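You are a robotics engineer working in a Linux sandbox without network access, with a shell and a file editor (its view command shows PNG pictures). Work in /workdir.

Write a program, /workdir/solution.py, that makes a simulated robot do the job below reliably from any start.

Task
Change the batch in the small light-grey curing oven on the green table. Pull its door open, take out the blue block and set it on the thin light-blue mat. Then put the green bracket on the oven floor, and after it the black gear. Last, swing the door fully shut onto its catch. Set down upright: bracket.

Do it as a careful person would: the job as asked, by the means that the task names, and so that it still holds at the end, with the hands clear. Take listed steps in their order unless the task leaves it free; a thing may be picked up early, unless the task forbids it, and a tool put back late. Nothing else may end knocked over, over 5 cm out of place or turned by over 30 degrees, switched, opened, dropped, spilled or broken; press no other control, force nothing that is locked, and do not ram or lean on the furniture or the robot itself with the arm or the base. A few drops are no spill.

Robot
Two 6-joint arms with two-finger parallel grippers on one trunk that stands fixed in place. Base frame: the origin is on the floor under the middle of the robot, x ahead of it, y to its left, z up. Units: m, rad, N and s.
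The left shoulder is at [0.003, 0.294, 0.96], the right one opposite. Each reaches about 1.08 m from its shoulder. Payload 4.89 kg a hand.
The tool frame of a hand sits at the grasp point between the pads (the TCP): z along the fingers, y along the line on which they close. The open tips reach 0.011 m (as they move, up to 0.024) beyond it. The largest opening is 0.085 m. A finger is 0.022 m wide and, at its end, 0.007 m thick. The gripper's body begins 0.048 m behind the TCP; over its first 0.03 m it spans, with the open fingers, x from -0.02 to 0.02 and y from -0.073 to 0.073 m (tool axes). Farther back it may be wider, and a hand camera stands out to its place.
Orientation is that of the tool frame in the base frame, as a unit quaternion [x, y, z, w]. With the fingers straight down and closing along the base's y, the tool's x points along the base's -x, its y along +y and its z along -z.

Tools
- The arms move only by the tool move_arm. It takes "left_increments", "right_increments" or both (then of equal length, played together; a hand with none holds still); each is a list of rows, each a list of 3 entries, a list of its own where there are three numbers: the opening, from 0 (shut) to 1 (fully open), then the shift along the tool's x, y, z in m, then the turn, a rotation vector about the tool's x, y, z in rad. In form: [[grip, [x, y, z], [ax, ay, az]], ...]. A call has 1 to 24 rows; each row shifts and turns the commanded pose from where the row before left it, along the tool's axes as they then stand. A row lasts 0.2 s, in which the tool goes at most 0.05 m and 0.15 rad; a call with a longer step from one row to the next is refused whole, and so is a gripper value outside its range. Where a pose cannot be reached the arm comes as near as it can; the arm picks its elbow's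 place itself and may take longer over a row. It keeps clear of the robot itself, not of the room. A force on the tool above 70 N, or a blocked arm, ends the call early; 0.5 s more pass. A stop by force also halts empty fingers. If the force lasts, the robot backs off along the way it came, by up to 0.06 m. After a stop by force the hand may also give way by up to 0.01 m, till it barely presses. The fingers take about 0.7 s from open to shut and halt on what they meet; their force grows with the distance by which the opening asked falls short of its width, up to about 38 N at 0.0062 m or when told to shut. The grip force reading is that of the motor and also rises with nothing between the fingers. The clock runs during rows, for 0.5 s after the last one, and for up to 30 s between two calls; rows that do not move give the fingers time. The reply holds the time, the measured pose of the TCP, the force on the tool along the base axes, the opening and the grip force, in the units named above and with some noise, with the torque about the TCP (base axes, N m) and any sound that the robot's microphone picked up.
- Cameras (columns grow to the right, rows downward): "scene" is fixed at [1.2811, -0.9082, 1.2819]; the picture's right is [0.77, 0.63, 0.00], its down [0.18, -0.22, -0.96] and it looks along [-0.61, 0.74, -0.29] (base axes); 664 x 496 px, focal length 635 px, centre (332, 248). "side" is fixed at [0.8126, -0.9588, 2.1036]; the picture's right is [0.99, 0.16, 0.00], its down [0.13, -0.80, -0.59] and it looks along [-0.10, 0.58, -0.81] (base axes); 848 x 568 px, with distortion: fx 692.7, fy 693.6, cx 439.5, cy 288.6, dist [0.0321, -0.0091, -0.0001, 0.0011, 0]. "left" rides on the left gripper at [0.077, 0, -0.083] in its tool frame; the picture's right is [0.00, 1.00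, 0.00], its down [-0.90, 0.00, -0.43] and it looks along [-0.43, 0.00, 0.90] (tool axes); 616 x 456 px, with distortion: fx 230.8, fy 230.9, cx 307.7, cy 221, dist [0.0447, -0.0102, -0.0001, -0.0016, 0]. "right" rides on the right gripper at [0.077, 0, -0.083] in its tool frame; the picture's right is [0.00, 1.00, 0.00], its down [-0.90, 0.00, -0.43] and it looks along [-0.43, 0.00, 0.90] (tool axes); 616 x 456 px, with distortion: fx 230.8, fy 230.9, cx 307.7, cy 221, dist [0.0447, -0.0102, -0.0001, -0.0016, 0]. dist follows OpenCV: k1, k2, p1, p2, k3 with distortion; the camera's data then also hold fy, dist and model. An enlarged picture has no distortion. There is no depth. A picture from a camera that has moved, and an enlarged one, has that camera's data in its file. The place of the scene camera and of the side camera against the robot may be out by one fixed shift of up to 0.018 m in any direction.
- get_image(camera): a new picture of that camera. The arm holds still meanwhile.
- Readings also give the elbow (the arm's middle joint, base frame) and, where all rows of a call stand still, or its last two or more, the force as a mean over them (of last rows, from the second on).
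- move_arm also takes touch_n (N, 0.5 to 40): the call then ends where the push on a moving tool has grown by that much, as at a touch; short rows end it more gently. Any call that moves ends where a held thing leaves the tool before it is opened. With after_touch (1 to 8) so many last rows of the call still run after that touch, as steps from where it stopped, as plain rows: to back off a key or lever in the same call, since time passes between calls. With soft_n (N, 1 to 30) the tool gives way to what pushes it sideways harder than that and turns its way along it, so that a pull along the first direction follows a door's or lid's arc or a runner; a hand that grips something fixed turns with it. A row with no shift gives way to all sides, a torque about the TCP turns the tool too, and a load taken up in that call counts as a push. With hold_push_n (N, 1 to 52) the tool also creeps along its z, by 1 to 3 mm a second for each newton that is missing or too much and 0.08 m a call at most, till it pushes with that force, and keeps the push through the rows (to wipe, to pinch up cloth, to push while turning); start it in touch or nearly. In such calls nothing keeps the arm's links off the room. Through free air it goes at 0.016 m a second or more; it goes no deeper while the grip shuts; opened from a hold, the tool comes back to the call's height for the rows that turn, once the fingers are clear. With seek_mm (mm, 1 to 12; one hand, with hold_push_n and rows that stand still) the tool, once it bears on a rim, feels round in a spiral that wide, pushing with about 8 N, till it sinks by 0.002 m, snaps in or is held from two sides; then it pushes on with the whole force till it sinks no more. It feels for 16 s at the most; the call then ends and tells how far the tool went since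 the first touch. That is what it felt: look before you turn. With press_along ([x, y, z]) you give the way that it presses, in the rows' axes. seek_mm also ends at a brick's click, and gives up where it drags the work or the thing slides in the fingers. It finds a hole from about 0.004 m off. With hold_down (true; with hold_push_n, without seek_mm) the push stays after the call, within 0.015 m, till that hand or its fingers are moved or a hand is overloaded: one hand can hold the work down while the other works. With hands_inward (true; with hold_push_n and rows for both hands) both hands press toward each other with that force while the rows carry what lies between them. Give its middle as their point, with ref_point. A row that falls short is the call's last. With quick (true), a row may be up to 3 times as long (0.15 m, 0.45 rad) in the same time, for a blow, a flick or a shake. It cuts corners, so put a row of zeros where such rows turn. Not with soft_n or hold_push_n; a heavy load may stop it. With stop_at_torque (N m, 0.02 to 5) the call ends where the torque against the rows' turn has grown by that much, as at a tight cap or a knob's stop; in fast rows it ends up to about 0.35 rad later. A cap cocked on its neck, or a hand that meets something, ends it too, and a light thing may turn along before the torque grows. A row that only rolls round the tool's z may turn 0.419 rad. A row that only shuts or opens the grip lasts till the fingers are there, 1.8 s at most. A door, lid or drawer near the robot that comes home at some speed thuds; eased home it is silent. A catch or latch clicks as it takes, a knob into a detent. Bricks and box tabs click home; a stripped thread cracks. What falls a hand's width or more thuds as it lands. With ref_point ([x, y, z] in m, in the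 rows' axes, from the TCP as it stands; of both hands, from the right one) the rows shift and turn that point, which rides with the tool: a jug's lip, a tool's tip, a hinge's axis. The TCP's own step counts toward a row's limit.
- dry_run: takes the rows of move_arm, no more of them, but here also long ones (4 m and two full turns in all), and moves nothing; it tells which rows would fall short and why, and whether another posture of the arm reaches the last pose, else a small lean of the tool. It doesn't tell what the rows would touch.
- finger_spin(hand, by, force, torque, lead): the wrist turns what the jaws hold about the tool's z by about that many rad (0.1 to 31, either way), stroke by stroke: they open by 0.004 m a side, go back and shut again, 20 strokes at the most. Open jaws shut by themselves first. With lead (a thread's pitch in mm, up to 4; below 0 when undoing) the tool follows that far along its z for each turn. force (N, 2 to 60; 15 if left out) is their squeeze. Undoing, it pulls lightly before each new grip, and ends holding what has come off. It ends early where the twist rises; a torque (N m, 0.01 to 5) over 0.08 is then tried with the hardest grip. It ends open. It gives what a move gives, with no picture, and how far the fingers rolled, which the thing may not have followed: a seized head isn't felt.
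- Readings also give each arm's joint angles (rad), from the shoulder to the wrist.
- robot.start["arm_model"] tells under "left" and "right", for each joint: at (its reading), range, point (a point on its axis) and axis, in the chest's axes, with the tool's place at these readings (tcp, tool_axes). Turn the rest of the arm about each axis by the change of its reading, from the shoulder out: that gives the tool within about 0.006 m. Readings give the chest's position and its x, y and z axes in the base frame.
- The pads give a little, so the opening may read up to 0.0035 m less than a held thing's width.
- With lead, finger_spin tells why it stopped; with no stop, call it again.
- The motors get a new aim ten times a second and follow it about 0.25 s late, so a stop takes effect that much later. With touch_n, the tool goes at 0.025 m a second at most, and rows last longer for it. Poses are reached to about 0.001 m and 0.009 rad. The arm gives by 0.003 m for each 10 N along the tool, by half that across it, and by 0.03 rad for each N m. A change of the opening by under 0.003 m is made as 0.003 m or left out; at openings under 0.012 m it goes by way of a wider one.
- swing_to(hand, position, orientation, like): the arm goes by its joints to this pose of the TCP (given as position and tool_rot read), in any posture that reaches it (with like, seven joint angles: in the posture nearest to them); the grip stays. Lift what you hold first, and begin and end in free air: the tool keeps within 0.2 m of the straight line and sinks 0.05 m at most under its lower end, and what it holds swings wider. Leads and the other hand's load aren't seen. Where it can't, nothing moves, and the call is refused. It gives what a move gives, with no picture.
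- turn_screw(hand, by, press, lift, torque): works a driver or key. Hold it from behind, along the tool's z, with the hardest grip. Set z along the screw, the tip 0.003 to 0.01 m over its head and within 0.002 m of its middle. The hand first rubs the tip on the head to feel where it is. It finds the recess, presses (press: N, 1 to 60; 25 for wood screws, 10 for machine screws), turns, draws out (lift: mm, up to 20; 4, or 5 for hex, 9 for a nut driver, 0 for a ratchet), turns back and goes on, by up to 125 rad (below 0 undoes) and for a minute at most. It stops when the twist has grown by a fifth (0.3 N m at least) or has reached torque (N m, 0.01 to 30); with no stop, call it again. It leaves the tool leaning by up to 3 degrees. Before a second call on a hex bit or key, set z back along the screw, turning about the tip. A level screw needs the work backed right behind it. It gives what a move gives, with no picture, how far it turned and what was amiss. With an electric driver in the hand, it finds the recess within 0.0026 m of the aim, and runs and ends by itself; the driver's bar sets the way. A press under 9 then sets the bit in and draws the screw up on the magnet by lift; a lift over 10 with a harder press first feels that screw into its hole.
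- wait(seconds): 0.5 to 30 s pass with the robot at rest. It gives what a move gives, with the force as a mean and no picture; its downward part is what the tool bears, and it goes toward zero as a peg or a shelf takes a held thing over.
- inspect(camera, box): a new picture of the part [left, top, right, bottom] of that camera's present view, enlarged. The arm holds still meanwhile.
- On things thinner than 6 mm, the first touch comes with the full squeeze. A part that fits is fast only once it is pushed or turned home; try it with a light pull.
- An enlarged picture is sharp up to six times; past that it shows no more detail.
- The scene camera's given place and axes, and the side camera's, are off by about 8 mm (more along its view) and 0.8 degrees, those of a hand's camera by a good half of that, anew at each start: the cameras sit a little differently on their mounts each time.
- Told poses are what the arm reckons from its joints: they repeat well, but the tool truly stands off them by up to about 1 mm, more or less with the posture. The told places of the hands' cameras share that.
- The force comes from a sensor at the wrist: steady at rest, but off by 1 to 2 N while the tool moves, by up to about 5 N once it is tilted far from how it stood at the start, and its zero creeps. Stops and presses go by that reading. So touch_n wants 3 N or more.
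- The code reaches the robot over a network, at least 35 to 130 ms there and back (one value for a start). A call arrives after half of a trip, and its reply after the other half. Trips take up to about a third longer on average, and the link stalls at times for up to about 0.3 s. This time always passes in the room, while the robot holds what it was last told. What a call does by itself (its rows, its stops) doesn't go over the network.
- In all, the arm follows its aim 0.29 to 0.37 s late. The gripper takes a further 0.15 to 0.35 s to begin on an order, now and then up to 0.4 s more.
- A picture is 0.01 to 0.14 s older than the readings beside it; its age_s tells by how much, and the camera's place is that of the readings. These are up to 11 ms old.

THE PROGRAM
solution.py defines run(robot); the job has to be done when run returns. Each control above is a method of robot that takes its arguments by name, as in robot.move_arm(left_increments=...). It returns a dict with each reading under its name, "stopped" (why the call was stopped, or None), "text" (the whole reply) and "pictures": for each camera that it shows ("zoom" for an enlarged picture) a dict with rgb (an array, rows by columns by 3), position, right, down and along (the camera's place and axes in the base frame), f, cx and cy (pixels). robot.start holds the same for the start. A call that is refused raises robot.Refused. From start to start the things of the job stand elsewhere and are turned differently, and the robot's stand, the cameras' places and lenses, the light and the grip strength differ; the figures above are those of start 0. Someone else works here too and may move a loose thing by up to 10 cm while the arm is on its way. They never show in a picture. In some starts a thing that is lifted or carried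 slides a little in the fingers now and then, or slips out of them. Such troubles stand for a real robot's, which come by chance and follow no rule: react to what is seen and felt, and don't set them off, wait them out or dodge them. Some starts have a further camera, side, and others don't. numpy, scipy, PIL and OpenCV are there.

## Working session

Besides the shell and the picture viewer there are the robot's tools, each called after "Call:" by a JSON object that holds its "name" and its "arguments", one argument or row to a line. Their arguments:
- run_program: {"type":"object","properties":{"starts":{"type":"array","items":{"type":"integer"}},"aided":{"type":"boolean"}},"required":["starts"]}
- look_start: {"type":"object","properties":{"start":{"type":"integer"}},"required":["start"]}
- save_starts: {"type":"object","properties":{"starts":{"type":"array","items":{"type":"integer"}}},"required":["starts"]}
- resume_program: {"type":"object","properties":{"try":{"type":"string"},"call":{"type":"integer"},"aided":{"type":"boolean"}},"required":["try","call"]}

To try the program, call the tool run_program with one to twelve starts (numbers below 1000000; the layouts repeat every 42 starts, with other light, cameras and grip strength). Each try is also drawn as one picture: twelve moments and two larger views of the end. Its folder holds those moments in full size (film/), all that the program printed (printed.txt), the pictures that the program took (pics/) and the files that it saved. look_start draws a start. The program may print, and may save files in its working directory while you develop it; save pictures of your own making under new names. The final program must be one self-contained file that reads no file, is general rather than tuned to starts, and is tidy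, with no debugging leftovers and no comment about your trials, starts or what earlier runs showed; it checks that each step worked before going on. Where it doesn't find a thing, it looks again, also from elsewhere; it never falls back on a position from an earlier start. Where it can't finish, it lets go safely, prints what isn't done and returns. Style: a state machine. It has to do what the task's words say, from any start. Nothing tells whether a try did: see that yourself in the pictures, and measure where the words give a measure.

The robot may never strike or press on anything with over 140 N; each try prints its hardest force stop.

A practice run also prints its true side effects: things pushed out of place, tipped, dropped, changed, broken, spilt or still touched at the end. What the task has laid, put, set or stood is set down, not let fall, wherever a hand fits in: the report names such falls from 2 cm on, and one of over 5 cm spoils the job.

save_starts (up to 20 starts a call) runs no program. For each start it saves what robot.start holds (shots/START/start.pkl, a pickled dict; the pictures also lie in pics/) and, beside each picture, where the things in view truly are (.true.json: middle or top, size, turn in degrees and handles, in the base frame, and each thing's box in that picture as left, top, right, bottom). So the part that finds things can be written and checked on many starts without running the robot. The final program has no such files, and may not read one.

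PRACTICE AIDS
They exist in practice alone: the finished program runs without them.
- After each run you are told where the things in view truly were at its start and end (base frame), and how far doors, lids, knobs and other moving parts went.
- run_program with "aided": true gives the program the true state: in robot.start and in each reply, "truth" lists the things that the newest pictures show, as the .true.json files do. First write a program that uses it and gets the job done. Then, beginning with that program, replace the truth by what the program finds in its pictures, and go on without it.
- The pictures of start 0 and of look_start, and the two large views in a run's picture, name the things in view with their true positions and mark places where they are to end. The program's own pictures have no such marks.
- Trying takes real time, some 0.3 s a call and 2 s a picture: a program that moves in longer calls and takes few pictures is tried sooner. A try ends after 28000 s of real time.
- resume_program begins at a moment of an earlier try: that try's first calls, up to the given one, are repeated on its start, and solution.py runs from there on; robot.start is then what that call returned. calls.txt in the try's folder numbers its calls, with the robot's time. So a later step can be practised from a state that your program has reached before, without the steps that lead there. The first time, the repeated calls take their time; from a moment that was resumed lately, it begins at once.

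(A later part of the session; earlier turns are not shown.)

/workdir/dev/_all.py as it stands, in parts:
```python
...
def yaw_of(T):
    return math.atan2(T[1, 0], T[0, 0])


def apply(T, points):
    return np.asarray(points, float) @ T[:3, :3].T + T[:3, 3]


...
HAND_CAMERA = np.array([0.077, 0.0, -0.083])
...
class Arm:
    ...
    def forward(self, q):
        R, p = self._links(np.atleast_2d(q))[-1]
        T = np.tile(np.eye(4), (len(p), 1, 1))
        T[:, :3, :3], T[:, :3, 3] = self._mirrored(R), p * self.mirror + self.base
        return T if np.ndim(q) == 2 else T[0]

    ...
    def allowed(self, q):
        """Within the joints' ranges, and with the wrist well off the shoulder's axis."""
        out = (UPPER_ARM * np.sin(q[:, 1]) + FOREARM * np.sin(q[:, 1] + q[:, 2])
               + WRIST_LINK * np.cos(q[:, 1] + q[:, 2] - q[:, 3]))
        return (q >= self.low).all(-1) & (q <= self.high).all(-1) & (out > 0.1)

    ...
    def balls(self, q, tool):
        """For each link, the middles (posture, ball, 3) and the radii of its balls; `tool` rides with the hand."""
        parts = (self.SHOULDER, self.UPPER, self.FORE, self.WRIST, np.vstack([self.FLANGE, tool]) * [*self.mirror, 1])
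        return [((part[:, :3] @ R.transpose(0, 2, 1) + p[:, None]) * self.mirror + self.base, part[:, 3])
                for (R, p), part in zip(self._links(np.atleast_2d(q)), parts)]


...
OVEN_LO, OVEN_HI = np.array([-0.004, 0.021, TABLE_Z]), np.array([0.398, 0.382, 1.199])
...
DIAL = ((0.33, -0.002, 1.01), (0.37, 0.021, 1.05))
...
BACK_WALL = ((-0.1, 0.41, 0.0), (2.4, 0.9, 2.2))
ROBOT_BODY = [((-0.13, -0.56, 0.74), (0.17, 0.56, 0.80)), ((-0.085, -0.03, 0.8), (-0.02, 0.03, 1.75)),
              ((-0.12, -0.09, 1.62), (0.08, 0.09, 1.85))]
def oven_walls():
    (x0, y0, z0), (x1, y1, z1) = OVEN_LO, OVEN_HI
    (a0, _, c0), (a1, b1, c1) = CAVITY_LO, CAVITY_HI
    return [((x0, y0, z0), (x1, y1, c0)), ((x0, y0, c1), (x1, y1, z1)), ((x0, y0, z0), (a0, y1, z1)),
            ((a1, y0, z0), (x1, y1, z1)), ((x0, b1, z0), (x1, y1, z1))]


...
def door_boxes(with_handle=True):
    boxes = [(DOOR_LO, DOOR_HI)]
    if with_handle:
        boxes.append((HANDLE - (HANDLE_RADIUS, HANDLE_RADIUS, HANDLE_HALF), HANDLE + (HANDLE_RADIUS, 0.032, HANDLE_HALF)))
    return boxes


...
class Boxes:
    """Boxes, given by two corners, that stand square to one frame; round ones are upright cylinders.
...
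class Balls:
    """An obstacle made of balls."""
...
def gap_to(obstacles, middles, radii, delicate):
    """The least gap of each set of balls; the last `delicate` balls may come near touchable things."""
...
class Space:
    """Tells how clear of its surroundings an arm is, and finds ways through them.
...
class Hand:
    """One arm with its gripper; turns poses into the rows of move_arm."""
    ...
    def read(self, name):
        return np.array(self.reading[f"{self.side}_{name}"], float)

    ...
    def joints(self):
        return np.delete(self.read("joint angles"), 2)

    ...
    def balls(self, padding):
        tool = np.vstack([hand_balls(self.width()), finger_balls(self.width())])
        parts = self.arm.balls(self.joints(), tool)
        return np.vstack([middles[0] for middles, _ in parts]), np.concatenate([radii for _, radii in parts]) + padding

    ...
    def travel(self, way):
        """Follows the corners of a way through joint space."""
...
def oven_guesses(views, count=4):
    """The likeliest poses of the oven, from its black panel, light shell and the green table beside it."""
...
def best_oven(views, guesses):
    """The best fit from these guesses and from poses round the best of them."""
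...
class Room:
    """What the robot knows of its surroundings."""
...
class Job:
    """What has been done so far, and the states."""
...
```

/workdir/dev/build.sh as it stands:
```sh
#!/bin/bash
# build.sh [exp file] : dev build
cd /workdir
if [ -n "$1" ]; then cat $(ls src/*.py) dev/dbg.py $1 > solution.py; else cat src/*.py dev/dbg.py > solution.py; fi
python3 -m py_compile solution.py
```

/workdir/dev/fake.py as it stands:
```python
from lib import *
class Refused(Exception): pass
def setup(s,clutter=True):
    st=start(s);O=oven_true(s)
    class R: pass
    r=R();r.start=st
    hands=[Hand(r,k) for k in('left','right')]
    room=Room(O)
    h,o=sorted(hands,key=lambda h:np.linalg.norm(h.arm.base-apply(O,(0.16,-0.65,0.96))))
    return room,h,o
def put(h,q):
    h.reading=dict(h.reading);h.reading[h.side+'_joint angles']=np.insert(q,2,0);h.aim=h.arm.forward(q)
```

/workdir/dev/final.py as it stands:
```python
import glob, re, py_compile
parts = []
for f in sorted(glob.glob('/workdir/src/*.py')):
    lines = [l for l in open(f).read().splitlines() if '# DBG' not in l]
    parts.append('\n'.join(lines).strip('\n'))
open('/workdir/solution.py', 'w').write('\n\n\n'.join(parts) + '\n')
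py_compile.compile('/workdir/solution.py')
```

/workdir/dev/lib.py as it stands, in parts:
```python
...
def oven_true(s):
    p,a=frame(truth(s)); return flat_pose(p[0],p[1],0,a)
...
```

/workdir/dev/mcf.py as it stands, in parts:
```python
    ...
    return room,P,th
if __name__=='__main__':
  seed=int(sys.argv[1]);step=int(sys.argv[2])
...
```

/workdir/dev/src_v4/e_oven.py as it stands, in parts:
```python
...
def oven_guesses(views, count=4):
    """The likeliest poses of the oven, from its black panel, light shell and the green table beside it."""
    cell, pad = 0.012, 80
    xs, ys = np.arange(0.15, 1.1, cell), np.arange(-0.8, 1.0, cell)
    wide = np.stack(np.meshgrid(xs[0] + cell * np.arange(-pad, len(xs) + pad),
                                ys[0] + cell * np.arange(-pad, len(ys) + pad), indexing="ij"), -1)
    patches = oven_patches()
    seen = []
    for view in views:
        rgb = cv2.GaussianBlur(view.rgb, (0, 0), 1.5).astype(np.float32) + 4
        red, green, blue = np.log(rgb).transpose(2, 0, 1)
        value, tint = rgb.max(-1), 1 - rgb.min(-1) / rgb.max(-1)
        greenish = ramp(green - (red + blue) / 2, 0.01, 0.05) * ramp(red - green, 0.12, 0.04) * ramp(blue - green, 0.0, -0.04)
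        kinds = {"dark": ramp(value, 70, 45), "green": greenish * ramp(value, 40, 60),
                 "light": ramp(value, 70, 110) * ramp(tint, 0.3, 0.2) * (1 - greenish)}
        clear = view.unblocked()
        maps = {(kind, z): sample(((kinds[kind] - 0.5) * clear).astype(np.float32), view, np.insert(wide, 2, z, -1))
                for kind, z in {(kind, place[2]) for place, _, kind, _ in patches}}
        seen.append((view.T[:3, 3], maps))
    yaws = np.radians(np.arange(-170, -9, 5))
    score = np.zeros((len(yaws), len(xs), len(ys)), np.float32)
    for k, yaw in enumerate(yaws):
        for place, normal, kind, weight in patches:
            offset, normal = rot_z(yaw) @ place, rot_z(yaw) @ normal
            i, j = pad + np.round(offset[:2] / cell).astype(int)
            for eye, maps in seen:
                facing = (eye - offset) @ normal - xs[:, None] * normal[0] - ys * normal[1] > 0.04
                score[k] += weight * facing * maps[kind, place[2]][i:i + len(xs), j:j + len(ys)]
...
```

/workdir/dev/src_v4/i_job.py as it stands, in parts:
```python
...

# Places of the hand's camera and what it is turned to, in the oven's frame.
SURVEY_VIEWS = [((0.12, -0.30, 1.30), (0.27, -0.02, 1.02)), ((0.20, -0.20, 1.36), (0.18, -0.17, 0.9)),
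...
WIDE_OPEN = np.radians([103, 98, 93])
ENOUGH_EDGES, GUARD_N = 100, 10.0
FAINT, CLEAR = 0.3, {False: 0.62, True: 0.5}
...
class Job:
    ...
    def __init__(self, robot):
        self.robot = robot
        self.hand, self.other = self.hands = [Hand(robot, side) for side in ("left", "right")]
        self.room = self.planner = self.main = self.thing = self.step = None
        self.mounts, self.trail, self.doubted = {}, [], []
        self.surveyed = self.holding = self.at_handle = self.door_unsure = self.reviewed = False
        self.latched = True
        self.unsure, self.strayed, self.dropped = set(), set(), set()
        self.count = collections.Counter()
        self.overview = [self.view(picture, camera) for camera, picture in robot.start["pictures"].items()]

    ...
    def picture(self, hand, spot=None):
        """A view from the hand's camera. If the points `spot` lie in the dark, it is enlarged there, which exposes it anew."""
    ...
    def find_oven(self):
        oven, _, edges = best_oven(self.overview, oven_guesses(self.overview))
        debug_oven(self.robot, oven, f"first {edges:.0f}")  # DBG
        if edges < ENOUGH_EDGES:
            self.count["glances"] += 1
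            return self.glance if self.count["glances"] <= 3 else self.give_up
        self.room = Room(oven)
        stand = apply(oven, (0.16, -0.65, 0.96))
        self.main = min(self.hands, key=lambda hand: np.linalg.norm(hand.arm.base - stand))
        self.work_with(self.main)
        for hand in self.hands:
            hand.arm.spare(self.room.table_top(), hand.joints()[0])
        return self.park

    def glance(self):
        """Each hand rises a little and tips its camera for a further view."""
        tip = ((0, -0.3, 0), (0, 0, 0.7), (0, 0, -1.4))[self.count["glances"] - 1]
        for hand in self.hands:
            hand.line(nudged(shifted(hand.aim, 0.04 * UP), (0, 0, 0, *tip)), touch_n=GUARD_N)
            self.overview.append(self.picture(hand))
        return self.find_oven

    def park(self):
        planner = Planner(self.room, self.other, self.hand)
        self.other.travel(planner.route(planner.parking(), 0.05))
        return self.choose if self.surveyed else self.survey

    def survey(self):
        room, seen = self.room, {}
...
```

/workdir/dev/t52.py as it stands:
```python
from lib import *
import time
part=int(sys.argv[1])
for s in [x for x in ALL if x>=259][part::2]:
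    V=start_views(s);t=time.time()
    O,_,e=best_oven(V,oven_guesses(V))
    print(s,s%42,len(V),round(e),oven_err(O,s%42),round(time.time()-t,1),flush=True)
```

```bash
cd /workdir; cp -r src dev/src_v5; python3 - <<'EOF'
p='/workdir/src/i_job.py'
s=open(p).read()
def sub(a,b):
    global s
    assert s.count(a)==1,(s.count(a),a)
    s=s.replace(a,b)
sub('''        if edges < ENOUGH_EDGES:
            self.count["glances"] += 1
            return self.glance if self.count["glances"] <= 3 else self.give_up
''','''        if edges < PLENTY_OF_EDGES and self.gazes:
            return self.glance
        if edges < ENOUGH_EDGES:
            return self.give_up
''')
a=s.index('    def glance(self):'); b=s.index('    def park(self):')
s=s[:a]+'''    def glance(self):
        """Each arm rises, draws in and turns its wrist for a further view; the room being unknown, it never sinks."""
        lean, aside = self.gazes.pop(0)
        for hand, other in (self.hands, self.hands[::-1]):
            start = hand.joints()
            way = np.linspace(start, (start[0], -0.35, 1.4, 1.05 + lean, np.pi / 2 + aside, 0.0), 20)
            heights = hand.arm.forward(way)[:, 2, 3]
            gaps = Space(hand.arm, [Boxes(np.eye(4), ROBOT_BODY), Balls(*other.balls(0.0))], hand.opening).gaps(way)
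            if heights.min() > min(heights[0], OVEN_HI[2] + 0.15) - 0.005 and gaps.min() > min(gaps[0], 0.03) - 0.005:
                hand.travel(way[[0, -1]])
                self.overview.append(self.picture(hand))
        return self.find_oven

'''+s[b:]
sub('''ENOUGH_EDGES, GUARD_N = 100, 10.0''','''ENOUGH_EDGES, PLENTY_OF_EDGES, GUARD_N = 100, 160, 10.0''')
sub('''# Places of the hand's camera and what''','''# How far the wrist tips ahead and turns outward to look round for the oven.
GAZES = [(0.65, 0.0), (0.4, 0.9), (0.4, -0.9), (1.0, 0.5), (1.0, -0.5)]
# Places of the hand's camera and what''')
sub('''        self.mounts, self.trail, self.doubted = {}, [], []
''','''        self.mounts, self.gazes, self.trail, self.doubted = {}, list(GAZES), [], []
''')
open(p,'w').write(s)
EOF
cd dev; cat > t53.py <<'EOF'
from layouts import *
for l in range(42):
    st=start(l);O=oven_true(l)
    class R: pass
    r=R();r.start=st
    hands=[Hand(r,k) for k in('left','right')]
    room=Room(O)
    out=[]
    for lean,aside in GAZES:
        for hand,other in(hands,hands[::-1]):
            s0=hand.joints()
            way=np.linspace(s0,(s0[0],-0.35,1.4,1.05+lean,np.pi/2+aside,0.0),20)
            P=hand.arm.forward(way);h=P[:,2,3]
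            g=Space(hand.arm,[Boxes(np.eye(4),ROBOT_BODY),Balls(*other.balls(0.0))],hand.opening).gaps(way)
            ok=h.min()>min(h[0],OVEN_HI[2]+0.15)-0.005 and g.min()>min(g[0],0.03)-0.005 and hand.arm.allowed(way).all()
            if ok:
                obs=[Boxes(O,oven_walls()+[DIAL,BACK_WALL]),Boxes(O,door_boxes())]
                mid=hand.arm.balls(way,Space(hand.arm,[],0.085).tool)[1:]
                w=np.min([gap_to(obs,m,rr,1) for m,rr in mid],0)
                put(hand,way[-1])
                T=P[-1];eye=apply(T,HAND_CAMERA);d=(apply(O,(0.3,0.02,1.05))-eye)@T[:3,:3]
                z=d@(-0.43,0,0.9);u=231*d[1]/z+308;v=231*(d@(-0.9,0,-0.43))/z+221
                seen=z>0 and 40<u<576 and 30<v<270
                out.append('%s%s%2d'%(hand.side[0],'*' if seen else ' ',min(99,100*w.min()))+('!' if w.min()<w[0]-0.002 and w.min()<0.05 else ' '))
            else: out.append('%s----'%hand.side[0])
    print('%2d'%l,' '.join(out))
EOF
python3 t53.py
```

```text
 0 l*21  r*35  l---- r---- l 26  r---- l*28  r*39  l*32  r----
 1 l*21  r*40  l---- r---- l 32  r 47  l*33  r 47  l*36  r*50 
 2 l* 5  r*22  l---- r---- l 22  r*30  l 23  r 30  l*30  r 37 
 3 l*44  r*51  l---- r---- l*47  r 64  l 47  r*63  l*49  r*65 
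 4 l* 1  r*27  l---- r---- l*21  r*35  l 22  r 35  l*29  r 41 
 5 l*31  r*38  l---- r---- l 36  r 46  l*37  r 46  l 39  r*50 
 6 l*24  r*35  l---- r---- l 29  r*42  l*30  r 42  l*34  r*46 
 7 l*67  r 23  l---- r---- l*80  r 26  l 79  r 27  l*81  r 32 
 8 l*30  r*35  l---- r---- l 35  r---- l*36  r*47  l*38  r----
 9 l*16  r*25  l---- r---- l 25  r*34  l*27  r 34  l*31  r 39 
10 l*21  r*40  l---- r---- l 32  r---- l*33  r*48  l*36  r*49 
11 l 30  r*31  l---- r---- l 23  r*34  l 23  r 34  l 21  r 40 
12 l*71  r*21  l---- r---- l*88  r*27  l 88  r 28  l*89  r 35 
13 l*23  r*34  l---- r---- l 29  r---- l*30  r*39  l*34  r----
14 l 33  r*62  l---- r---- l 29  r 82  l 29  r 82  l 37  r*82 
15 l*22  r*28  l---- r---- l 30  r---- l*31  r*39  l*34  r*42 
16 l*29  r*65  l---- r---- l 29  r 81  l 30  r 81  l 34  r*81 
17 l*12  r*27  l---- r---- l 25  r*36  l 26  r 36  l*31  r 42 
18 l*20  r*28  l---- r---- l 26  r*38  l*27  r 38  l*32  r*42 
19 l*10  r*25  l---- r---- l 22  r---- l 23  r 35  l*30  r 38 
20 l* 9  r*31  l---- r---- l 23  r 34  l 24  r 34  l*30  r 39 
21 l*39  r*52  l---- r---- l*46  r 59  l 46  r*59  l*48  r*61 
22 l*23  r*31  l---- r---- l 29  r*38  l*30  r 38  l*34  r*43 
23 l*16  r*35  l---- r---- l 26  r*42  l*28  r 42  l*32  r*46 
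24 l* 5  r*25  l---- r---- l 25  r*30  l*26  r 30  l*31  r 37 
25 l*11  r*38  l---- r---- l*29  r 42  l 30  r 42  l*34  r*46 
26 l*39  r*49  l---- r---- l*46  r 60  l 46  r*60  l*49  r 61 
27 l*18  r*24  l---- r---- l 24  r*34  l*26  r 34  l*31  r 39 
28 l*45  r*53  l---- r---- l*46  r 67  l 46  r*67  l*48  r*68 
29 l*14  r*31  l---- r---- l 30  r 42  l 30  r*42  l*35  r*46 
30 l*22  r*33  l---- r---- l 31  r*43  l*32  r 43  l*36  r*47 
31 l* 8  r*28  l---- r---- l 23  r---- l 24  r*35  l*30  r----
32 l*35  r*52  l---- r---- l*41  r 71  l 41  r*71  l 45  r*72 
33 l* 6  r*20  l---- r---- l 24  r 34  l*25  r 34  l*30  r 39 
34 l*35  r*25  l---- r---- l 53  r 25  l 53  r 26  l*55  r 32 
35 l*35  r*52  l---- r---- l*46  r 62  l 46  r*62  l*48  r*63 
36 l*30  r*73  l---- r---- l 33  r 88  l 33  r 88  l 37  r*88 
37 l*21  r*33  l---- r---- l 33  r*39  l*34  r 39  l*37  r*44 
38 l*35  r*45  l---- r---- l*47  r 60  l 47  r*60  l*49  r*61 
39 l*30  r*69  l---- r---- l 30  r 85  l 30  r 84  l 35  r*85 
40 l*22  r*44  l---- r---- l 31  r---- l*32  r 48  l*36  r*49 
41 l 36  r*36  l---- r---- l 27  r 42  l 27  r*42  l 27  r*45 
```

```bash
cd /workdir/dev; cat > t54.py <<'EOF'
from layouts import *
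def trial(l,gazes,verbose=False):
    st=start(l);O=oven_true(l)
    class R: pass
    r=R();r.start=st
    hands=[Hand(r,k) for k in('left','right')]
    res=[]
    for lean,aside,roll in gazes:
        for hand,other in(hands,hands[::-1]):
            s0=hand.joints()
            way=np.linspace(s0,(s0[0],-0.35,1.4,1.05+lean,np.pi/2+aside,roll),20)
            P=hand.arm.forward(way);h=P[:,2,3]
            g=Space(hand.arm,[Boxes(np.eye(4),ROBOT_BODY),Balls(*other.balls(0.0))],hand.opening).gaps(way)
            ok=h.min()>min(h[0],OVEN_HI[2]+0.15)-0.005 and g.min()>min(g[0],0.03)-0.005
            seen=0
            if ok:
                put(hand,way[-1])
                T=P[-1];eye=apply(T,HAND_CAMERA);d=(apply(O,[(0.3,0.02,0.94),(0.4,0.02,1.19),(0.4,0.02,0.94),(0.2,0.02,1.19)])-eye)@T[:3,:3]
                z=d@(-0.43,0,0.9);u=231*d[:,1]/z+308;v=231*(d@(-0.9,0,-0.43))/z+221
                seen=((z>0)&(u>10)&(u<606)&(v>10)&(v<280)).all()*1/np.linalg.norm(d[0])
            res.append((ok,seen))
    return np.array(res,float)
if __name__=='__main__':
  for g2 in [(a,b,c) for a in(0.2,0.45,0.7,0.9) for b in(-0.7,0.3,0.55,0.8) for c in (-0.7,0,0.7)]:
    R=np.array([trial(l,[(0.65,0,0),g2]) for l in range(42)])
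    print(g2,'ok',int(R[:,2:,0].sum()),'seen',int((R[:,2:,1]>0).sum()),'layouts',int((R[:,2:,1].max(1)>0).sum()),'7/12/14/11/41',R[[7,12,14,11,41],2:,1].round(1).ravel())
EOF
python3 t54.py
```

```text
(0.2, -0.7, -0.7) ok 82 seen 10 layouts 10 7/12/14/11/41 [0.  0.  0.  1.7 1.5 0.  1.2 0.  1.2 0. ]
(0.2, -0.7, 0) ok 79 seen 1 layouts 1 7/12/14/11/41 [0.  0.  0.  0.  0.  0.  1.2 0.  0.  0. ]
(0.2, -0.7, 0.7) ok 79 seen 3 layouts 3 7/12/14/11/41 [0.9 0.  0.8 0.  0.  0.  0.  0.  0.  0. ]
(0.2, 0.3, -0.7) ok 84 seen 1 layouts 1 7/12/14/11/41 [0.  1.6 0.  0.  0.  0.  0.  0.  0.  0. ]
(0.2, 0.3, 0) ok 84 seen 1 layouts 1 7/12/14/11/41 [0.  1.5 0.  0.  0.  0.  0.  0.  0.  0. ]
(0.2, 0.3, 0.7) ok 84 seen 0 layouts 0 7/12/14/11/41 [0. 0. 0. 0. 0. 0. 0. 0. 0. 0.]
(0.2, 0.55, -0.7) ok 84 seen 1 layouts 1 7/12/14/11/41 [0.  1.5 0.  0.  0.  0.  0.  0.  0.  0. ]
(0.2, 0.55, 0) ok 84 seen 1 layouts 1 7/12/14/11/41 [0.  1.5 0.  0.  0.  0.  0.  0.  0.  0. ]
(0.2, 0.55, 0.7) ok 84 seen 2 layouts 2 7/12/14/11/41 [0.  1.5 0.  0.  0.  0.  0.  0.  0.  0. ]
(0.2, 0.8, -0.7) ok 0 seen 0 layouts 0 7/12/14/11/41 [0. 0. 0. 0. 0. 0. 0. 0. 0. 0.]
(0.2, 0.8, 0) ok 84 seen 1 layouts 1 7/12/14/11/41 [0.  1.5 0.  0.  0.  0.  0.  0.  0.  0. ]
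(0.2, 0.8, 0.7) ok 84 seen 1 layouts 1 7/12/14/11/41 [0.  1.5 0.  0.  0.  0.  0.  0.  0.  0. ]
(0.45, -0.7, -0.7) ok 79 seen 42 layouts 35 7/12/14/11/41 [0.9 0.  0.8 1.7 0.  0.9 1.2 1.5 1.2 0. ]
(0.45, -0.7, 0) ok 78 seen 11 layouts 9 7/12/14/11/41 [0.9 0.  0.8 1.6 0.  0.  0.  0.  0.  0. ]
(0.45, -0.7, 0.7) ok 77 seen 7 layouts 7 7/12/14/11/41 [0.9 0.  0.8 0.  0.  0.  0.  0.  0.  0. ]
(0.45, 0.3, -0.7) ok 84 seen 1 layouts 1 7/12/14/11/41 [0. 0. 0. 0. 0. 0. 0. 0. 0. 0.]
(0.45, 0.3, 0) ok 84 seen 5 layouts 5 7/12/14/11/41 [0.  1.5 0.  0.  0.  0.  0.  0.  0.  0. ]
(0.45, 0.3, 0.7) ok 84 seen 40 layouts 34 7/12/14/11/41 [0.  1.5 0.  0.  0.  0.  0.  0.  0.  0. ]
(0.45, 0.55, -0.7) ok 84 seen 1 layouts 1 7/12/14/11/41 [0.  1.5 0.  0.  0.  0.  0.  0.  0.  0. ]
(0.45, 0.55, 0) ok 84 seen 3 layouts 3 7/12/14/11/41 [0.  1.5 0.  0.  0.  0.  0.  0.  0.  0. ]
(0.45, 0.55, 0.7) ok 84 seen 17 layouts 16 7/12/14/11/41 [0.  1.5 0.  0.  0.  0.  0.  0.  0.  0. ]
(0.45, 0.8, -0.7) ok 0 seen 0 layouts 0 7/12/14/11/41 [0. 0. 0. 0. 0. 0. 0. 0. 0. 0.]
(0.45, 0.8, 0) ok 84 seen 2 layouts 2 7/12/14/11/41 [0.  1.5 0.  0.  0.  0.  0.  0.  0.  0. ]
(0.45, 0.8, 0.7) ok 42 seen 0 layouts 0 7/12/14/11/41 [0. 0. 0. 0. 0. 0. 0. 0. 0. 0.]
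(0.7, -0.7, -0.7) ok 77 seen 25 layouts 23 7/12/14/11/41 [0.9 0.  0.8 0.  0.  0.9 1.1 0.  0.  0. ]
(0.7, -0.7, 0) ok 77 seen 56 layouts 39 7/12/14/11/41 [0.9 0.  0.8 1.6 0.  0.9 0.  1.4 0.  1.3]
(0.7, -0.7, 0.7) ok 77 seen 22 layouts 20 7/12/14/11/41 [0.9 0.  0.8 1.5 0.  0.9 0.  1.4 0.  0. ]
(0.7, 0.3, -0.7) ok 84 seen 27 layouts 23 7/12/14/11/41 [0. 0. 0. 0. 0. 0. 0. 0. 0. 0.]
(0.7, 0.3, 0) ok 84 seen 60 layouts 39 7/12/14/11/41 [0.  1.5 0.  0.  0.  0.  0.  0.  0.  1.3]
(0.7, 0.3, 0.7) ok 84 seen 43 layouts 35 7/12/14/11/41 [0.  1.4 0.  0.  0.  0.  0.  0.  0.  1.4]
(0.7, 0.55, -0.7) ok 0 seen 0 layouts 0 7/12/14/11/41 [0. 0. 0. 0. 0. 0. 0. 0. 0. 0.]
(0.7, 0.55, 0) ok 84 seen 36 layouts 30 7/12/14/11/41 [0.  1.5 0.  0.  0.  0.  0.  0.  0.  0. ]
(0.7, 0.55, 0.7) ok 84 seen 16 layouts 15 7/12/14/11/41 [0.  1.5 0.  0.  0.  0.  0.  0.  0.  0. ]
(0.7, 0.8, -0.7) ok 0 seen 0 layouts 0 7/12/14/11/41 [0. 0. 0. 0. 0. 0. 0. 0. 0. 0.]
(0.7, 0.8, 0) ok 0 seen 0 layouts 0 7/12/14/11/41 [0. 0. 0. 0. 0. 0. 0. 0. 0. 0.]
(0.7, 0.8, 0.7) ok 0 seen 0 layouts 0 7/12/14/11/41 [0. 0. 0. 0. 0. 0. 0. 0. 0. 0.]
(0.9, -0.7, -0.7) ok 77 seen 8 layouts 8 7/12/14/11/41 [0.9 0.  0.8 0.  0.  0.9 0.  0.  0.  0. ]
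(0.9, -0.7, 0) ok 77 seen 39 layouts 33 7/12/14/11/41 [0.9 0.  0.8 0.  0.  0.9 0.  0.  0.  1.3]
(0.9, -0.7, 0.7) ok 77 seen 43 layouts 35 7/12/14/11/41 [0.9 0.  0.8 1.5 0.  0.9 0.  1.4 0.  0. ]
(0.9, 0.3, -0.7) ok 84 seen 49 layouts 36 7/12/14/11/41 [0.  0.  0.  0.  0.  0.  0.  0.  0.  1.3]
(0.9, 0.3, 0) ok 84 seen 51 layouts 38 7/12/14/11/41 [0.  0.  0.  0.  0.  0.  0.  0.  0.  1.3]
(0.9, 0.3, 0.7) ok 84 seen 21 layouts 19 7/12/14/11/41 [0.  1.4 0.  0.  0.  0.  0.  0.  0.  0. ]
(0.9, 0.55, -0.7) ok 0 seen 0 layouts 0 7/12/14/11/41 [0. 0. 0. 0. 0. 0. 0. 0. 0. 0.]
(0.9, 0.55, 0) ok 84 seen 31 layouts 27 7/12/14/11/41 [0. 0. 0. 0. 0. 0. 0. 0. 0. 0.]
(0.9, 0.55, 0.7) ok 84 seen 5 layouts 5 7/12/14/11/41 [0. 0. 0. 0. 0. 0. 0. 0. 0. 0.]
(0.9, 0.8, -0.7) ok 0 seen 0 layouts 0 7/12/14/11/41 [0. 0. 0. 0. 0. 0. 0. 0. 0. 0.]
(0.9, 0.8, 0) ok 0 seen 0 layouts 0 7/12/14/11/41 [0. 0. 0. 0. 0. 0. 0. 0. 0. 0.]
(0.9, 0.8, 0.7) ok 0 seen 0 layouts 0 7/12/14/11/41 [0. 0. 0. 0. 0. 0. 0. 0. 0. 0.]
```

```bash
cd /workdir; sed -i 's/^GAZES = .*/GAZES = [(0.7, 0.0), (0.6, 0.55), (0.65, -0.7), (0.25, 0.55), (1.0, 0.0)]/' src/i_job.py; cd dev; python3 - <<'EOF'
from t54 import *
R=np.array([trial(l,[(a,b,0) for a,b in GAZES]) for l in range(42)])
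print(R[...,0].sum(0)); print((R[...,1]>0).sum(1)); print((R[:,:2,1]>0).sum(1))
EOF
cat dbg.py | head -60; cat exp_probe.py | head -20
```

```text
[42. 42. 42. 42. 42. 35. 42. 42. 42. 42.]
[5 5 5 4 4 6 4 5 4 5 4 2 4 5 3 5 5 5 5 4 5 4 4 5 5 6 4 5 4 6 6 5 4 5 5 4 5
 5 5 5 6 3]
[2 2 2 2 2 2 2 1 2 2 2 1 2 2 1 2 2 2 2 2 2 2 2 2 2 2 2 2 2 2 2 2 2 2 2 2 2
 2 2 2 2 1]


import time as _time, pickle as _pickle
_OUT = open("moves.txt", "w") if __name__ != "_all" else None
_TN = {'block': 'powder-coated block', 'bracket': 'freshly painted bracket', 'gear': 'greasy gear', 'mat': 'repair mat'}
_TRUTH = {}


def debug_note(*a):
    if _OUT:
        print(*a, file=_OUT, flush=True)


def debug_state(job, state):
    debug_note(f"== {state.__name__} {job.thing.name if job.thing else ''} [{job.robot._n}] cpu={_time.process_time():.0f}")


def debug_move(hand, n, options):
    r = hand.reading
    g = pose_gap(hand.aim, hand.measured())
    snd = [l[:130] for l in r["text"].split("\n") if not l.startswith(("left_", "right_", "chest", "clock", "left joints", "right joints", "stopped", "stops so"))]
    debug_note(f"  [{hand.robot._n}] t={r['clock']:.1f} {hand.side[0]} n={n} {list(options) or ''} off={g[0]*1000:.1f}mm/{g[1]:.3f} F={hand.read('ft_force').round(1)} w={hand.width():.4f} gf={hand.read('grasp_force')} {(r['stopped'] or '')[:160]} {snd or ''}")


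def truth_of(reply, name):
    for t in reply.get("truth", []):
        if t["name"] == name:
            return t


def true_oven(start):
    d = truth_of(start, "curing oven door")
    c, p = np.array(d["centre"]), np.array(d["pivot"])
    a = math.degrees(math.atan2(c[1] - p[1], c[0] - p[0])) + d["now"]
    return flat_pose(p[0], p[1], 0, rad(round((a - 3.5) / 45) * 45))


_TAG = [""]


def debug_tag(t):
    _TAG[0] = t


def debug_carried(job):
    if "truth" in job.robot.start and _CARRY_PICS:
        debug_tag("carried")
        job.picture(job.hand)


_CARRY_PICS = False


def debug_view(view, reply, job, tag=None):
    tag = tag or _TAG[0]
    if tag == "dim":
        debug_note("dim")
    if job.room is None:
        return
    d = dict(view.__dict__)


def _frames(arm, q):
    "axes (mirrored back) and origins of the forearm's end, the wrist and the flange's housing"
    L = arm._links(np.atleast_2d(q))
    z, link = L[4][0][:, :, 2], L[3][0][:, :, 0]
    F = np.stack([link, np.cross(z, link), z], -1)
    return [(L[2][0], L[3][1]), (L[3][0], L[3][1]), (F, L[4][1] - HAND_LENGTH * z)]


def _probe(self):
    room, hand, arm = self.room, self.hand, self.hand.arm
    room.oven = true_oven(self.robot.start)
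    hand.grip(0.0)
    rng = np.random.default_rng(1)
    sp = self.planner.space(0.0)
    inv = np.linalg.inv(room.oven)
    faces = {"table": (2, 0.900, 1, (0.03, -0.27, 0), (0.7, -0.04, 9)), "top": (2, 1.1985, 1, (0.04, 0.06, 0), (0.36, 0.34, 9)),
             "side": (0, 0.3972, 1, (-9, 0.06, 0.95), (9, 0.34, 1.16)), "left": (0, -0.004, -1, (-9, 0.06, 0.95), (9, 0.34, 1.16)),
             "door": (1, 0.0046, -1, (0.03, -9, 0.96), (0.2, 9, 1.14))}
```

```bash
cd /workdir; tail -32 dev/dbg.py; cat > dev/exp_glance.py <<'EOF'


def run(robot):
    robot._n = 0
    job = Job(robot)
    O = None
    for k in range(len(GAZES) + 1):
        if k:
            job.glance()
        line = []
        for views in (job.overview, [v for v in job.overview if v.camera in ("left", "right")]):
            oven, _, edges = best_oven(views, oven_guesses(views))
            line.append(f"{len(views)} views: {edges:.0f} at {oven[:2, 3].round(3)} {math.degrees(yaw_of(oven)):.1f}")
        print(k, " | ".join(line))
EOF
dev/build.sh dev/exp_glance.py; python3 -c "print(2020%42,2153%42)"
```

```text
    else:
        debug_note(what)


def debug_lying(job, thing, found):
    t = _TRUTH.get(_TN[thing.name])
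    s = None
    if found:
        T = found[0]
        P = apply(T, thing.corners)
        c = apply(T, (thing.corners.min(0) + thing.corners.max(0)) / 2)
        s = f"{debug_place(job.room, T)} tilt {math.degrees(math.acos(np.clip(T[2, 2], -1, 1))):.0f} z {P[:, 2].min():.3f}..{P[:, 2].max():.3f} q={found[1]:.2f}"
        if t:
            s += f" err {((c - t['centre']) * 1000).round()}"
    debug_note("lying", thing.name, s, t and f"TRUE tilt {t['tilt']} z {t['foot_top_z']}", f"[{job.robot._n}]")


def debug_drop(job, before, T):
    pass


def debug_fits(thing, fits, possible):
    top = max(f[0] for f in fits)
    seen = {}
    for k, (s, T) in enumerate(fits):
        key = ("g" if k < 8 else "r") + str(round(math.degrees(math.acos(np.clip(T[2, 2], -1, 1))) / 10) * 10) + ("" if possible(T) else "x")
        seen[key] = max(seen.get(key, -9), s / top)
    _FITS[0] = " ".join(f"{k}:{v:.2f}" for k, v in sorted(seen.items(), key=lambda kv: -kv[1])[:5])
    debug_note("  fits", _FITS[0])


_FITS = [""]
4 11
```

Call:
{"name": "run_program", "arguments": {
  "starts": [259,2154,2000,2158,2081,2136,2020,2153],
  "aided": true
}}

```text
start 259: the program ran to its end; ended at 58 s after 29 calls; force stops 0; side effects: none; picture: runs/046_start259/film.png
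truly, at the start (base frame, m): curing oven door middle [0.388, -0.856, 1.049], turned to 0.0 degrees (shut 0.0, open 105.0); repair mat middle [0.296, -0.679, 0.901], turned 45.0 degrees; greasy gear middle [0.208, -0.838, 0.92], turned 111.0 degrees; strap buckle middle [0.259, -0.62, 0.909], turned 53.0 degrees
truly, at the end (base frame, m): curing oven door middle [0.388, -0.856, 1.049], turned to 0.0 degrees (shut 0.0, open 105.0); repair mat middle [0.296, -0.679, 0.901], turned 45.0 degrees; greasy gear middle [0.208, -0.838, 0.92], turned 111.0 degrees
truly, parts that move: curing oven door turns from 0 (shut) to 105 (open) degrees: 0 at the start, 0 to 0 on the way, 0 at the end
0 3 views: 17 at [ 1.353 -0.983] -119.5 | 2 views: 0 at [ 0.402 -0.608] -145.0
1 5 views: 25 at [ 0.859 -0.681] -43.0 | 4 views: 22 at [ 0.647 -0.615] -134.9
2 7 views: 89 at [ 0.483 -0.74 ] -134.7 | 6 views: 89 at [ 0.483 -0.74 ] -134.7
3 9 views: 167 at [ 0.481 -0.741] -134.7 | 8 views: 167 at [ 0.481 -0.741] -134.7
4 11 views: 256 at [ 0.481 -0.742] -134.6 | 10 views: 256 at [ 0.481 -0.742] -134.6
5 13 views: 333 at [ 0.48  -0.745] -134.5 | 12 views: 333 at [ 0.48  -0.745] -134.5

start 2154: the program ran to its end; ended at 63 s after 29 calls; force stops 0; side effects: none; picture: runs/046_start2154/film.png
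truly, at the start (base frame, m): curing oven door middle [0.458, -0.927, 1.049], turned to 0.0 degrees (shut 0.0, open 105.0); repair mat middle [0.364, -0.753, 0.901], turned 45.0 degrees; freshly painted bracket middle [0.21, -0.947, 0.93], turned 11.0 degrees; greasy gear middle [-0.011, -1.063, 0.92], turned -54.0 degrees; strap buckle middle [0.326, -0.695, 0.909], turned 53.0 degrees; curing oven dial middle [0.319, -1.068, 1.03], turned to -0.0 degrees (shut 0.0, open 270.0); wooden box corner middle [0.184, -1.118, 0.935], turned -135.0 degrees; assembly table left top drawer middle [0.269, -0.948, 0.786], slid to 0.0 (shut 0.0, open 0.383)
truly, at the end (base frame, m): curing oven door middle [0.458, -0.927, 1.049], turned to 0.0 degrees (shut 0.0, open 105.0); repair mat middle [0.364, -0.753, 0.901], turned 45.0 degrees; freshly painted bracket middle [0.21, -0.947, 0.93], turned 11.0 degrees; greasy gear middle [-0.011, -1.063, 0.92], turned -54.0 degrees
truly, parts that move: curing oven door turns from 0 (shut) to 105 (open) degrees: 0 at the start, 0 to 0 on the way, 0 at the end; curing oven dial turns from 0 (shut) to 270 (open) degrees: -0 at the start, -0 to -0 on the way, -0 at the end; assembly table left top drawer slides from 0 (shut) to 383 (open) mm: 0 at the start, 0 to 0 on the way, 0 at the end
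0 3 views: 20 at [ 0.56  -0.814] -135.0 | 2 views: 20 at [ 0.56  -0.814] -135.0
1 5 views: 113 at [ 0.557 -0.81 ] -134.7 | 4 views: 113 at [ 0.557 -0.81 ] -134.7
2 7 views: 113 at [ 0.557 -0.81 ] -134.7 | 6 views: 113 at [ 0.557 -0.81 ] -134.7
3 9 views: 224 at [ 0.557 -0.812] -135.0 | 8 views: 224 at [ 0.557 -0.812] -135.0
4 11 views: 224 at [ 0.557 -0.812] -135.0 | 10 views: 224 at [ 0.557 -0.812] -135.0
5 13 views: 255 at [ 0.556 -0.812] -135.0 | 12 views: 255 at [ 0.556 -0.812] -135.0

start 2000: the program ran to its end; ended at 65 s after 29 calls; force stops 0; side effects: none; picture: runs/046_start2000/film.png
truly, at the start (base frame, m): curing oven door middle [0.929, 0.218, 1.049], turned to 0.0 degrees (shut 0.0, open 105.0); repair mat middle [0.738, 0.218, 0.901], turned -4.0 degrees; freshly painted bracket middle [0.625, -0.052, 0.93], turned -83.0 degrees; greasy gear middle [0.643, -0.154, 0.92], turned -15.0 degrees; strap buckle middle [0.758, 0.286, 0.909], turned 4.0 degrees
truly, at the end (base frame, m): curing oven door middle [0.929, 0.218, 1.049], turned to 0.0 degrees (shut 0.0, open 105.0); repair mat middle [0.738, 0.218, 0.901], turned -4.0 degrees; freshly painted bracket middle [0.625, -0.052, 0.93], turned -83.0 degrees; greasy gear middle [0.643, -0.154, 0.92], turned -15.0 degrees
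truly, parts that move: curing oven door turns from 0 (shut) to 105 (open) degrees: 0 at the start, 0 to 0 on the way, 0 at the end
0 3 views: 38 at [0.929 0.366] -90.6 | 2 views: 13 at [0.917 0.363] -89.7
1 5 views: 158 at [0.921 0.363] -90.1 | 4 views: 132 at [0.921 0.363] -90.0
2 7 views: 256 at [0.92  0.365] -89.9 | 6 views: 229 at [0.92  0.365] -89.9
3 9 views: 368 at [0.92  0.365] -90.0 | 8 views: 341 at [0.92  0.365] -89.9
4 11 views: 467 at [0.92  0.365] -89.9 | 10 views: 441 at [0.92  0.365] -89.9
5 13 views: 643 at [0.92  0.366] -90.0 | 12 views: 616 at [0.92  0.366] -90.0

start 2158: the program ran to its end; ended at 71 s after 29 calls; force stops 0; side effects: none; picture: runs/046_start2158/film.png
truly, at the start (base frame, m): curing oven door middle [0.432, 0.882, 1.049], turned to 0.0 degrees (shut 0.0, open 105.0); repair mat middle [0.281, 0.766, 0.901], turned 135.0 degrees; freshly painted bracket middle [0.349, 0.606, 0.93], turned 37.0 degrees; greasy gear middle [0.548, 0.66, 0.92], turned 162.0 degrees; curing oven dial middle [0.573, 0.742, 1.03], turned to -0.0 degrees (shut 0.0, open 270.0); wooden box corner middle [0.645, 0.585, 0.935], turned -45.0 degrees; strap buckle middle [0.222, 0.728, 0.909], turned 143.0 degrees
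truly, at the end (base frame, m): curing oven door middle [0.432, 0.882, 1.049], turned to 0.0 degrees (shut 0.0, open 105.0); repair mat middle [0.281, 0.766, 0.901], turned 135.0 degrees; freshly painted bracket middle [0.349, 0.606, 0.93], turned 37.0 degrees; greasy gear middle [0.548, 0.66, 0.92], turned 162.0 degrees
truly, parts that move: curing oven door turns from 0 (shut) to 105 (open) degrees: 0 at the start, 0 to 0 on the way, 0 at the end; curing oven dial turns from 0 (shut) to 270 (open) degrees: -0 at the start, -0 to -0 on the way, -0 at the end
0 3 views: 55 at [0.314 0.979] -44.6 | 2 views: 20 at [0.318 0.983] -45.6
1 5 views: 127 at [0.317 0.978] -44.6 | 4 views: 89 at [0.319 0.979] -44.8
2 7 views: 281 at [0.319 0.979] -45.0 | 6 views: 245 at [0.32  0.979] -45.1
3 9 views: 391 at [0.319 0.978] -44.9 | 8 views: 356 at [0.319 0.978] -44.9
4 11 views: 487 at [0.32  0.979] -45.0 | 10 views: 451 at [0.32  0.979] -45.0
5 13 views: 617 at [0.32  0.978] -44.9 | 12 views: 581 at [0.32  0.978] -44.9

start 2081: the program ran to its end; ended at 67 s after 29 calls; force stops 0; side effects: none; picture: runs/046_start2081/film.png
truly, at the start (base frame, m): curing oven door middle [0.715, 0.104, 1.049], turned to 0.0 degrees (shut 0.0, open 105.0); repair mat middle [0.552, -0.001, 0.901], turned 135.0 degrees; freshly painted bracket middle [0.71, -0.185, 0.93], turned -65.0 degrees; greasy gear middle [0.793, -0.34, 0.92], turned 111.0 degrees; strap buckle middle [0.493, -0.038, 0.909], turned 143.0 degrees
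truly, at the end (base frame, m): curing oven door middle [0.715, 0.104, 1.049], turned to 0.0 degrees (shut 0.0, open 105.0); repair mat middle [0.552, -0.001, 0.901], turned 135.0 degrees; freshly painted bracket middle [0.71, -0.185, 0.93], turned -65.0 degrees; greasy gear middle [0.793, -0.34, 0.92], turned 111.0 degrees
truly, parts that move: curing oven door turns from 0 (shut) to 105 (open) degrees: 0 at the start, 0 to 0 on the way, 0 at the end
0 3 views: 90 at [0.618 0.185] -45.4 | 2 views: 10 at [0.985 0.392] -92.6
1 5 views: 200 at [0.608 0.196] -45.4 | 4 views: 110 at [0.606 0.198] -45.4
2 7 views: 297 at [0.607 0.199] -45.2 | 6 views: 207 at [0.606 0.2  ] -45.3
3 9 views: 491 at [0.606 0.197] -45.1 | 8 views: 399 at [0.606 0.197] -45.1
4 11 views: 491 at [0.606 0.197] -45.1 | 10 views: 399 at [0.606 0.197] -45.1
5 13 views: 674 at [0.604 0.198] -45.2 | 12 views: 584 at [0.604 0.198] -45.2

start 2136: the program ran to its end; ended at 69 s after 29 calls; force stops 0; side effects: none; picture: runs/046_start2136/film.png
truly, at the start (base frame, m): curing oven door middle [0.574, 0.882, 1.049], turned to 0.0 degrees (shut 0.0, open 105.0); powder-coated block middle [0.686, 1.036, 0.952], turned -31.0 degrees; repair mat middle [0.468, 0.727, 0.901], turned -157.0 degrees; freshly painted bracket middle [0.71, 0.469, 0.93], turned -179.0 degrees; greasy gear middle [0.704, 0.691, 0.92], turned 9.0 degrees; strap buckle middle [0.481, 0.658, 0.909], turned -149.0 degrees; curing oven dial middle [0.714, 0.742, 1.03], turned to -0.0 degrees (shut 0.0, open 270.0)
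truly, at the end (base frame, m): curing oven door middle [0.574, 0.882, 1.049], turned to 0.0 degrees (shut 0.0, open 105.0); powder-coated block middle [0.686, 1.036, 0.952], turned -31.0 degrees; repair mat middle [0.468, 0.727, 0.901], turned -157.0 degrees; freshly painted bracket middle [0.71, 0.469, 0.93], turned -179.0 degrees; greasy gear middle [0.704, 0.691, 0.92], turned 9.0 degrees
truly, parts that move: curing oven door turns from 0 (shut) to 105 (open) degrees: 0 at the start, 0 to 0 on the way, 0 at the end; curing oven dial turns from 0 (shut) to 270 (open) degrees: -0 at the start, -0 to -0 on the way, -0 at the end
0 3 views: 90 at [0.47  0.971] -45.5 | 2 views: 5 at [0.283 0.816] -24.1
1 5 views: 179 at [0.46  0.979] -44.8 | 4 views: 86 at [0.449 0.979] -44.2
2 7 views: 330 at [0.464 0.983] -44.8 | 6 views: 240 at [0.463 0.984] -44.7
3 9 views: 419 at [0.461 0.981] -44.8 | 8 views: 325 at [0.46  0.981] -44.8
4 11 views: 441 at [0.459 0.98 ] -44.7 | 10 views: 352 at [0.459 0.98 ] -44.6
5 13 views: 646 at [0.461 0.979] -44.8 | 12 views: 556 at [0.461 0.98 ] -44.8

start 2020: the program ran to its end; ended at 75 s after 29 calls; force stops 0; side effects: none; picture: runs/046_start2020/film.png
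truly, at the start (base frame, m): curing oven door middle [0.644, 0.034, 1.049], turned to 0.0 degrees (shut 0.0, open 105.0); powder-coated block middle [0.76, 0.247, 0.952], turned -87.0 degrees; repair mat middle [0.589, -0.158, 0.901], turned -117.0 degrees; freshly painted bracket middle [0.73, -0.463, 0.93], turned 143.0 degrees; floor of the curing oven top [0.757, 0.134, 0.94], turned -45.0 degrees; greasy gear middle [0.838, -0.449, 0.92], turned -104.0 degrees; strap buckle middle [0.644, -0.203, 0.909], turned -109.0 degrees; curing oven dial middle [0.785, -0.106, 1.03], turned to -0.0 degrees (shut 0.0, open 270.0)
truly, at the end (base frame, m): curing oven door middle [0.644, 0.034, 1.049], turned to 0.0 degrees (shut 0.0, open 105.0); powder-coated block middle [0.76, 0.247, 0.952], turned -87.0 degrees; repair mat middle [0.589, -0.158, 0.901], turned -117.0 degrees; freshly painted bracket middle [0.73, -0.463, 0.93], turned 143.0 degrees; floor of the curing oven top [0.757, 0.134, 0.94], turned -45.0 degrees; greasy gear middle [0.838, -0.449, 0.92], turned -104.0 degrees
truly, parts that move: curing oven door turns from 0 (shut) to 105 (open) degrees: 0 at the start, 0 to 0 on the way, 0 at the end; curing oven dial turns from 0 (shut) to 270 (open) degrees: -0 at the start, -0 to -0 on the way, -0 at the end
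0 4 views: 240 at [0.53  0.141] -44.6 | 2 views: 10 at [0.97 0.43] -92.6
1 6 views: 356 at [0.536 0.135] -45.0 | 4 views: 116 at [0.537 0.132] -45.4
2 8 views: 463 at [0.534 0.133] -45.0 | 6 views: 223 at [0.534 0.134] -45.1
3 10 views: 656 at [0.535 0.132] -45.0 | 8 views: 417 at [0.535 0.132] -45.1
4 12 views: 677 at [0.535 0.132] -45.0 | 10 views: 437 at [0.535 0.132] -45.1
5 14 views: 834 at [0.535 0.132] -45.0 | 12 views: 594 at [0.535 0.132] -45.0

start 2153: the program ran to its end; ended at 73 s after 29 calls; force stops 0; side effects: none; picture: runs/046_start2153/film.png
truly, at the start (base frame, m): curing oven door middle [0.68, -0.002, 1.049], turned to 0.0 degrees (shut 0.0, open 105.0); powder-coated block middle [0.754, 0.037, 0.952], turned -12.0 degrees; repair mat middle [0.559, -0.196, 0.901], turned -134.0 degrees; freshly painted bracket middle [0.963, -0.589, 0.93], turned -30.0 degrees; floor of the curing oven top [0.792, 0.099, 0.94], turned -45.0 degrees; greasy gear middle [0.842, -0.258, 0.92], turned -88.0 degrees; strap buckle middle [0.598, -0.255, 0.909], turned -126.0 degrees
truly, at the end (base frame, m): curing oven door middle [0.68, -0.002, 1.049], turned to 0.0 degrees (shut 0.0, open 105.0); powder-coated block middle [0.754, 0.037, 0.952], turned -12.0 degrees; repair mat middle [0.559, -0.196, 0.901], turned -134.0 degrees; freshly painted bracket middle [0.963, -0.589, 0.93], turned -30.0 degrees; floor of the curing oven top [0.792, 0.099, 0.94], turned -45.0 degrees; greasy gear middle [0.842, -0.258, 0.92], turned -88.0 degrees
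truly, parts that move: curing oven door turns from 0 (shut) to 105 (open) degrees: 0 at the start, 0 to 0 on the way, 0 at the end
0 3 views: 128 at [0.564 0.097] -44.9 | 2 views: 11 at [0.682 0.375] -45.7
1 5 views: 241 at [0.566 0.096] -44.9 | 4 views: 132 at [0.562 0.1  ] -45.2
2 7 views: 285 at [0.568 0.095] -44.9 | 6 views: 166 at [0.568 0.095] -44.9
3 9 views: 453 at [0.569 0.097] -45.1 | 8 views: 334 at [0.568 0.097] -45.1
4 11 views: 481 at [0.569 0.096] -45.1 | 10 views: 362 at [0.569 0.096] -45.1
5 13 views: 629 at [0.568 0.096] -45.1 | 12 views: 510 at [0.568 0.096] -45.1
```

```bash
cd /workdir; python3 - <<'EOF'
p='/workdir/src/e_oven.py'
s=open(p).read()
s=s.replace("xs, ys = np.arange(0.15, 1.1, cell), np.arange(-0.8, 1.0, cell)","xs, ys = np.arange(0.0, 1.2, cell), np.arange(-1.1, 1.2, cell)")
s=s.replace("yaws = np.radians(np.arange(-170, -9, 5))","yaws = np.radians(np.arange(-190, 11, 5))")
open(p,'w').write(s)
EOF
cd dev; sed -i 's/for x in ALL if x>=259/for x in ALL/' t52.py; (OMP_NUM_THREADS=1 timeout 560 python3 t52.py 0 > o1.txt 2>&1 &) ; sleep 2; OMP_NUM_THREADS=1 timeout 560 python3 t52.py 1 > o2.txt 2>&1; sleep 10; cat o1.txt o2.txt | wc -l; cat o1.txt o2.txt | sort -k4 -n | head -12; echo; cat o1.txt o2.txt | awk '$4<160' | wc -l;  cat o1.txt o2.txt | tr -d '[]' | awk '{if ($5*$5+$6*$6>300 || $7*$7>2) print}'
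```

```text
226
2154 12 3 20 [-1.   1.  -0.1] 1.4
259 7 3 20 [-450.3  222.8   21.1] 1.4
2000 26 3 38 [ 1.8  7.1 -0.6] 2.0
2158 16 3 56 [-2.8 -4.2  0.4] 2.1
2081 23 3 90 [24.7 -3.5 -0.4] 1.6
2136 36 3 90 [13.7 -2.8 -0.5] 1.5
50 8 3 92 [3.5 6.5 0.5] 1.7
85 1 3 96 [6.2 3.7 0. ] 1.9
2017 1 3 100 [ 8.2 -6.   1.1] 1.6
2019 3 3 110 [-2.8 -3.8  0.7] 1.8
23 23 3 113 [-22.2  -1.1   0.7] 2.3
2044 28 3 115 [ 1.   4.7 -0.3] 2.1

37
48 6 3 130 -38.9  -0.3   1.1 2.2
259 7 3 20 -450.3  222.8   21.1 1.4
1104 12 3 116 -24.5  -3.2   0.8 2.0
2092 34 3 133 -19.5   6.2   0.8 2.0
2114 14 3 118  -6.4 -39.8   1.1 1.6
23 23 3 113 -22.2  -1.1   0.7 2.3
2025 9 4 229 -15.8  -9.3   1.  3.0
2069 11 4 240  5.3 16.7 -0.3 2.9
2081 23 3 90 24.7 -3.5 -0.4 1.6
```

```bash
cd /workdir; python3 dev/final.py; cp solution.py dev/final_v2.py; md5sum solution.py; grep -c -i "debug" solution.py
```

```text
012271911a9a602ae7df42b8edb5e391  solution.py
0
```

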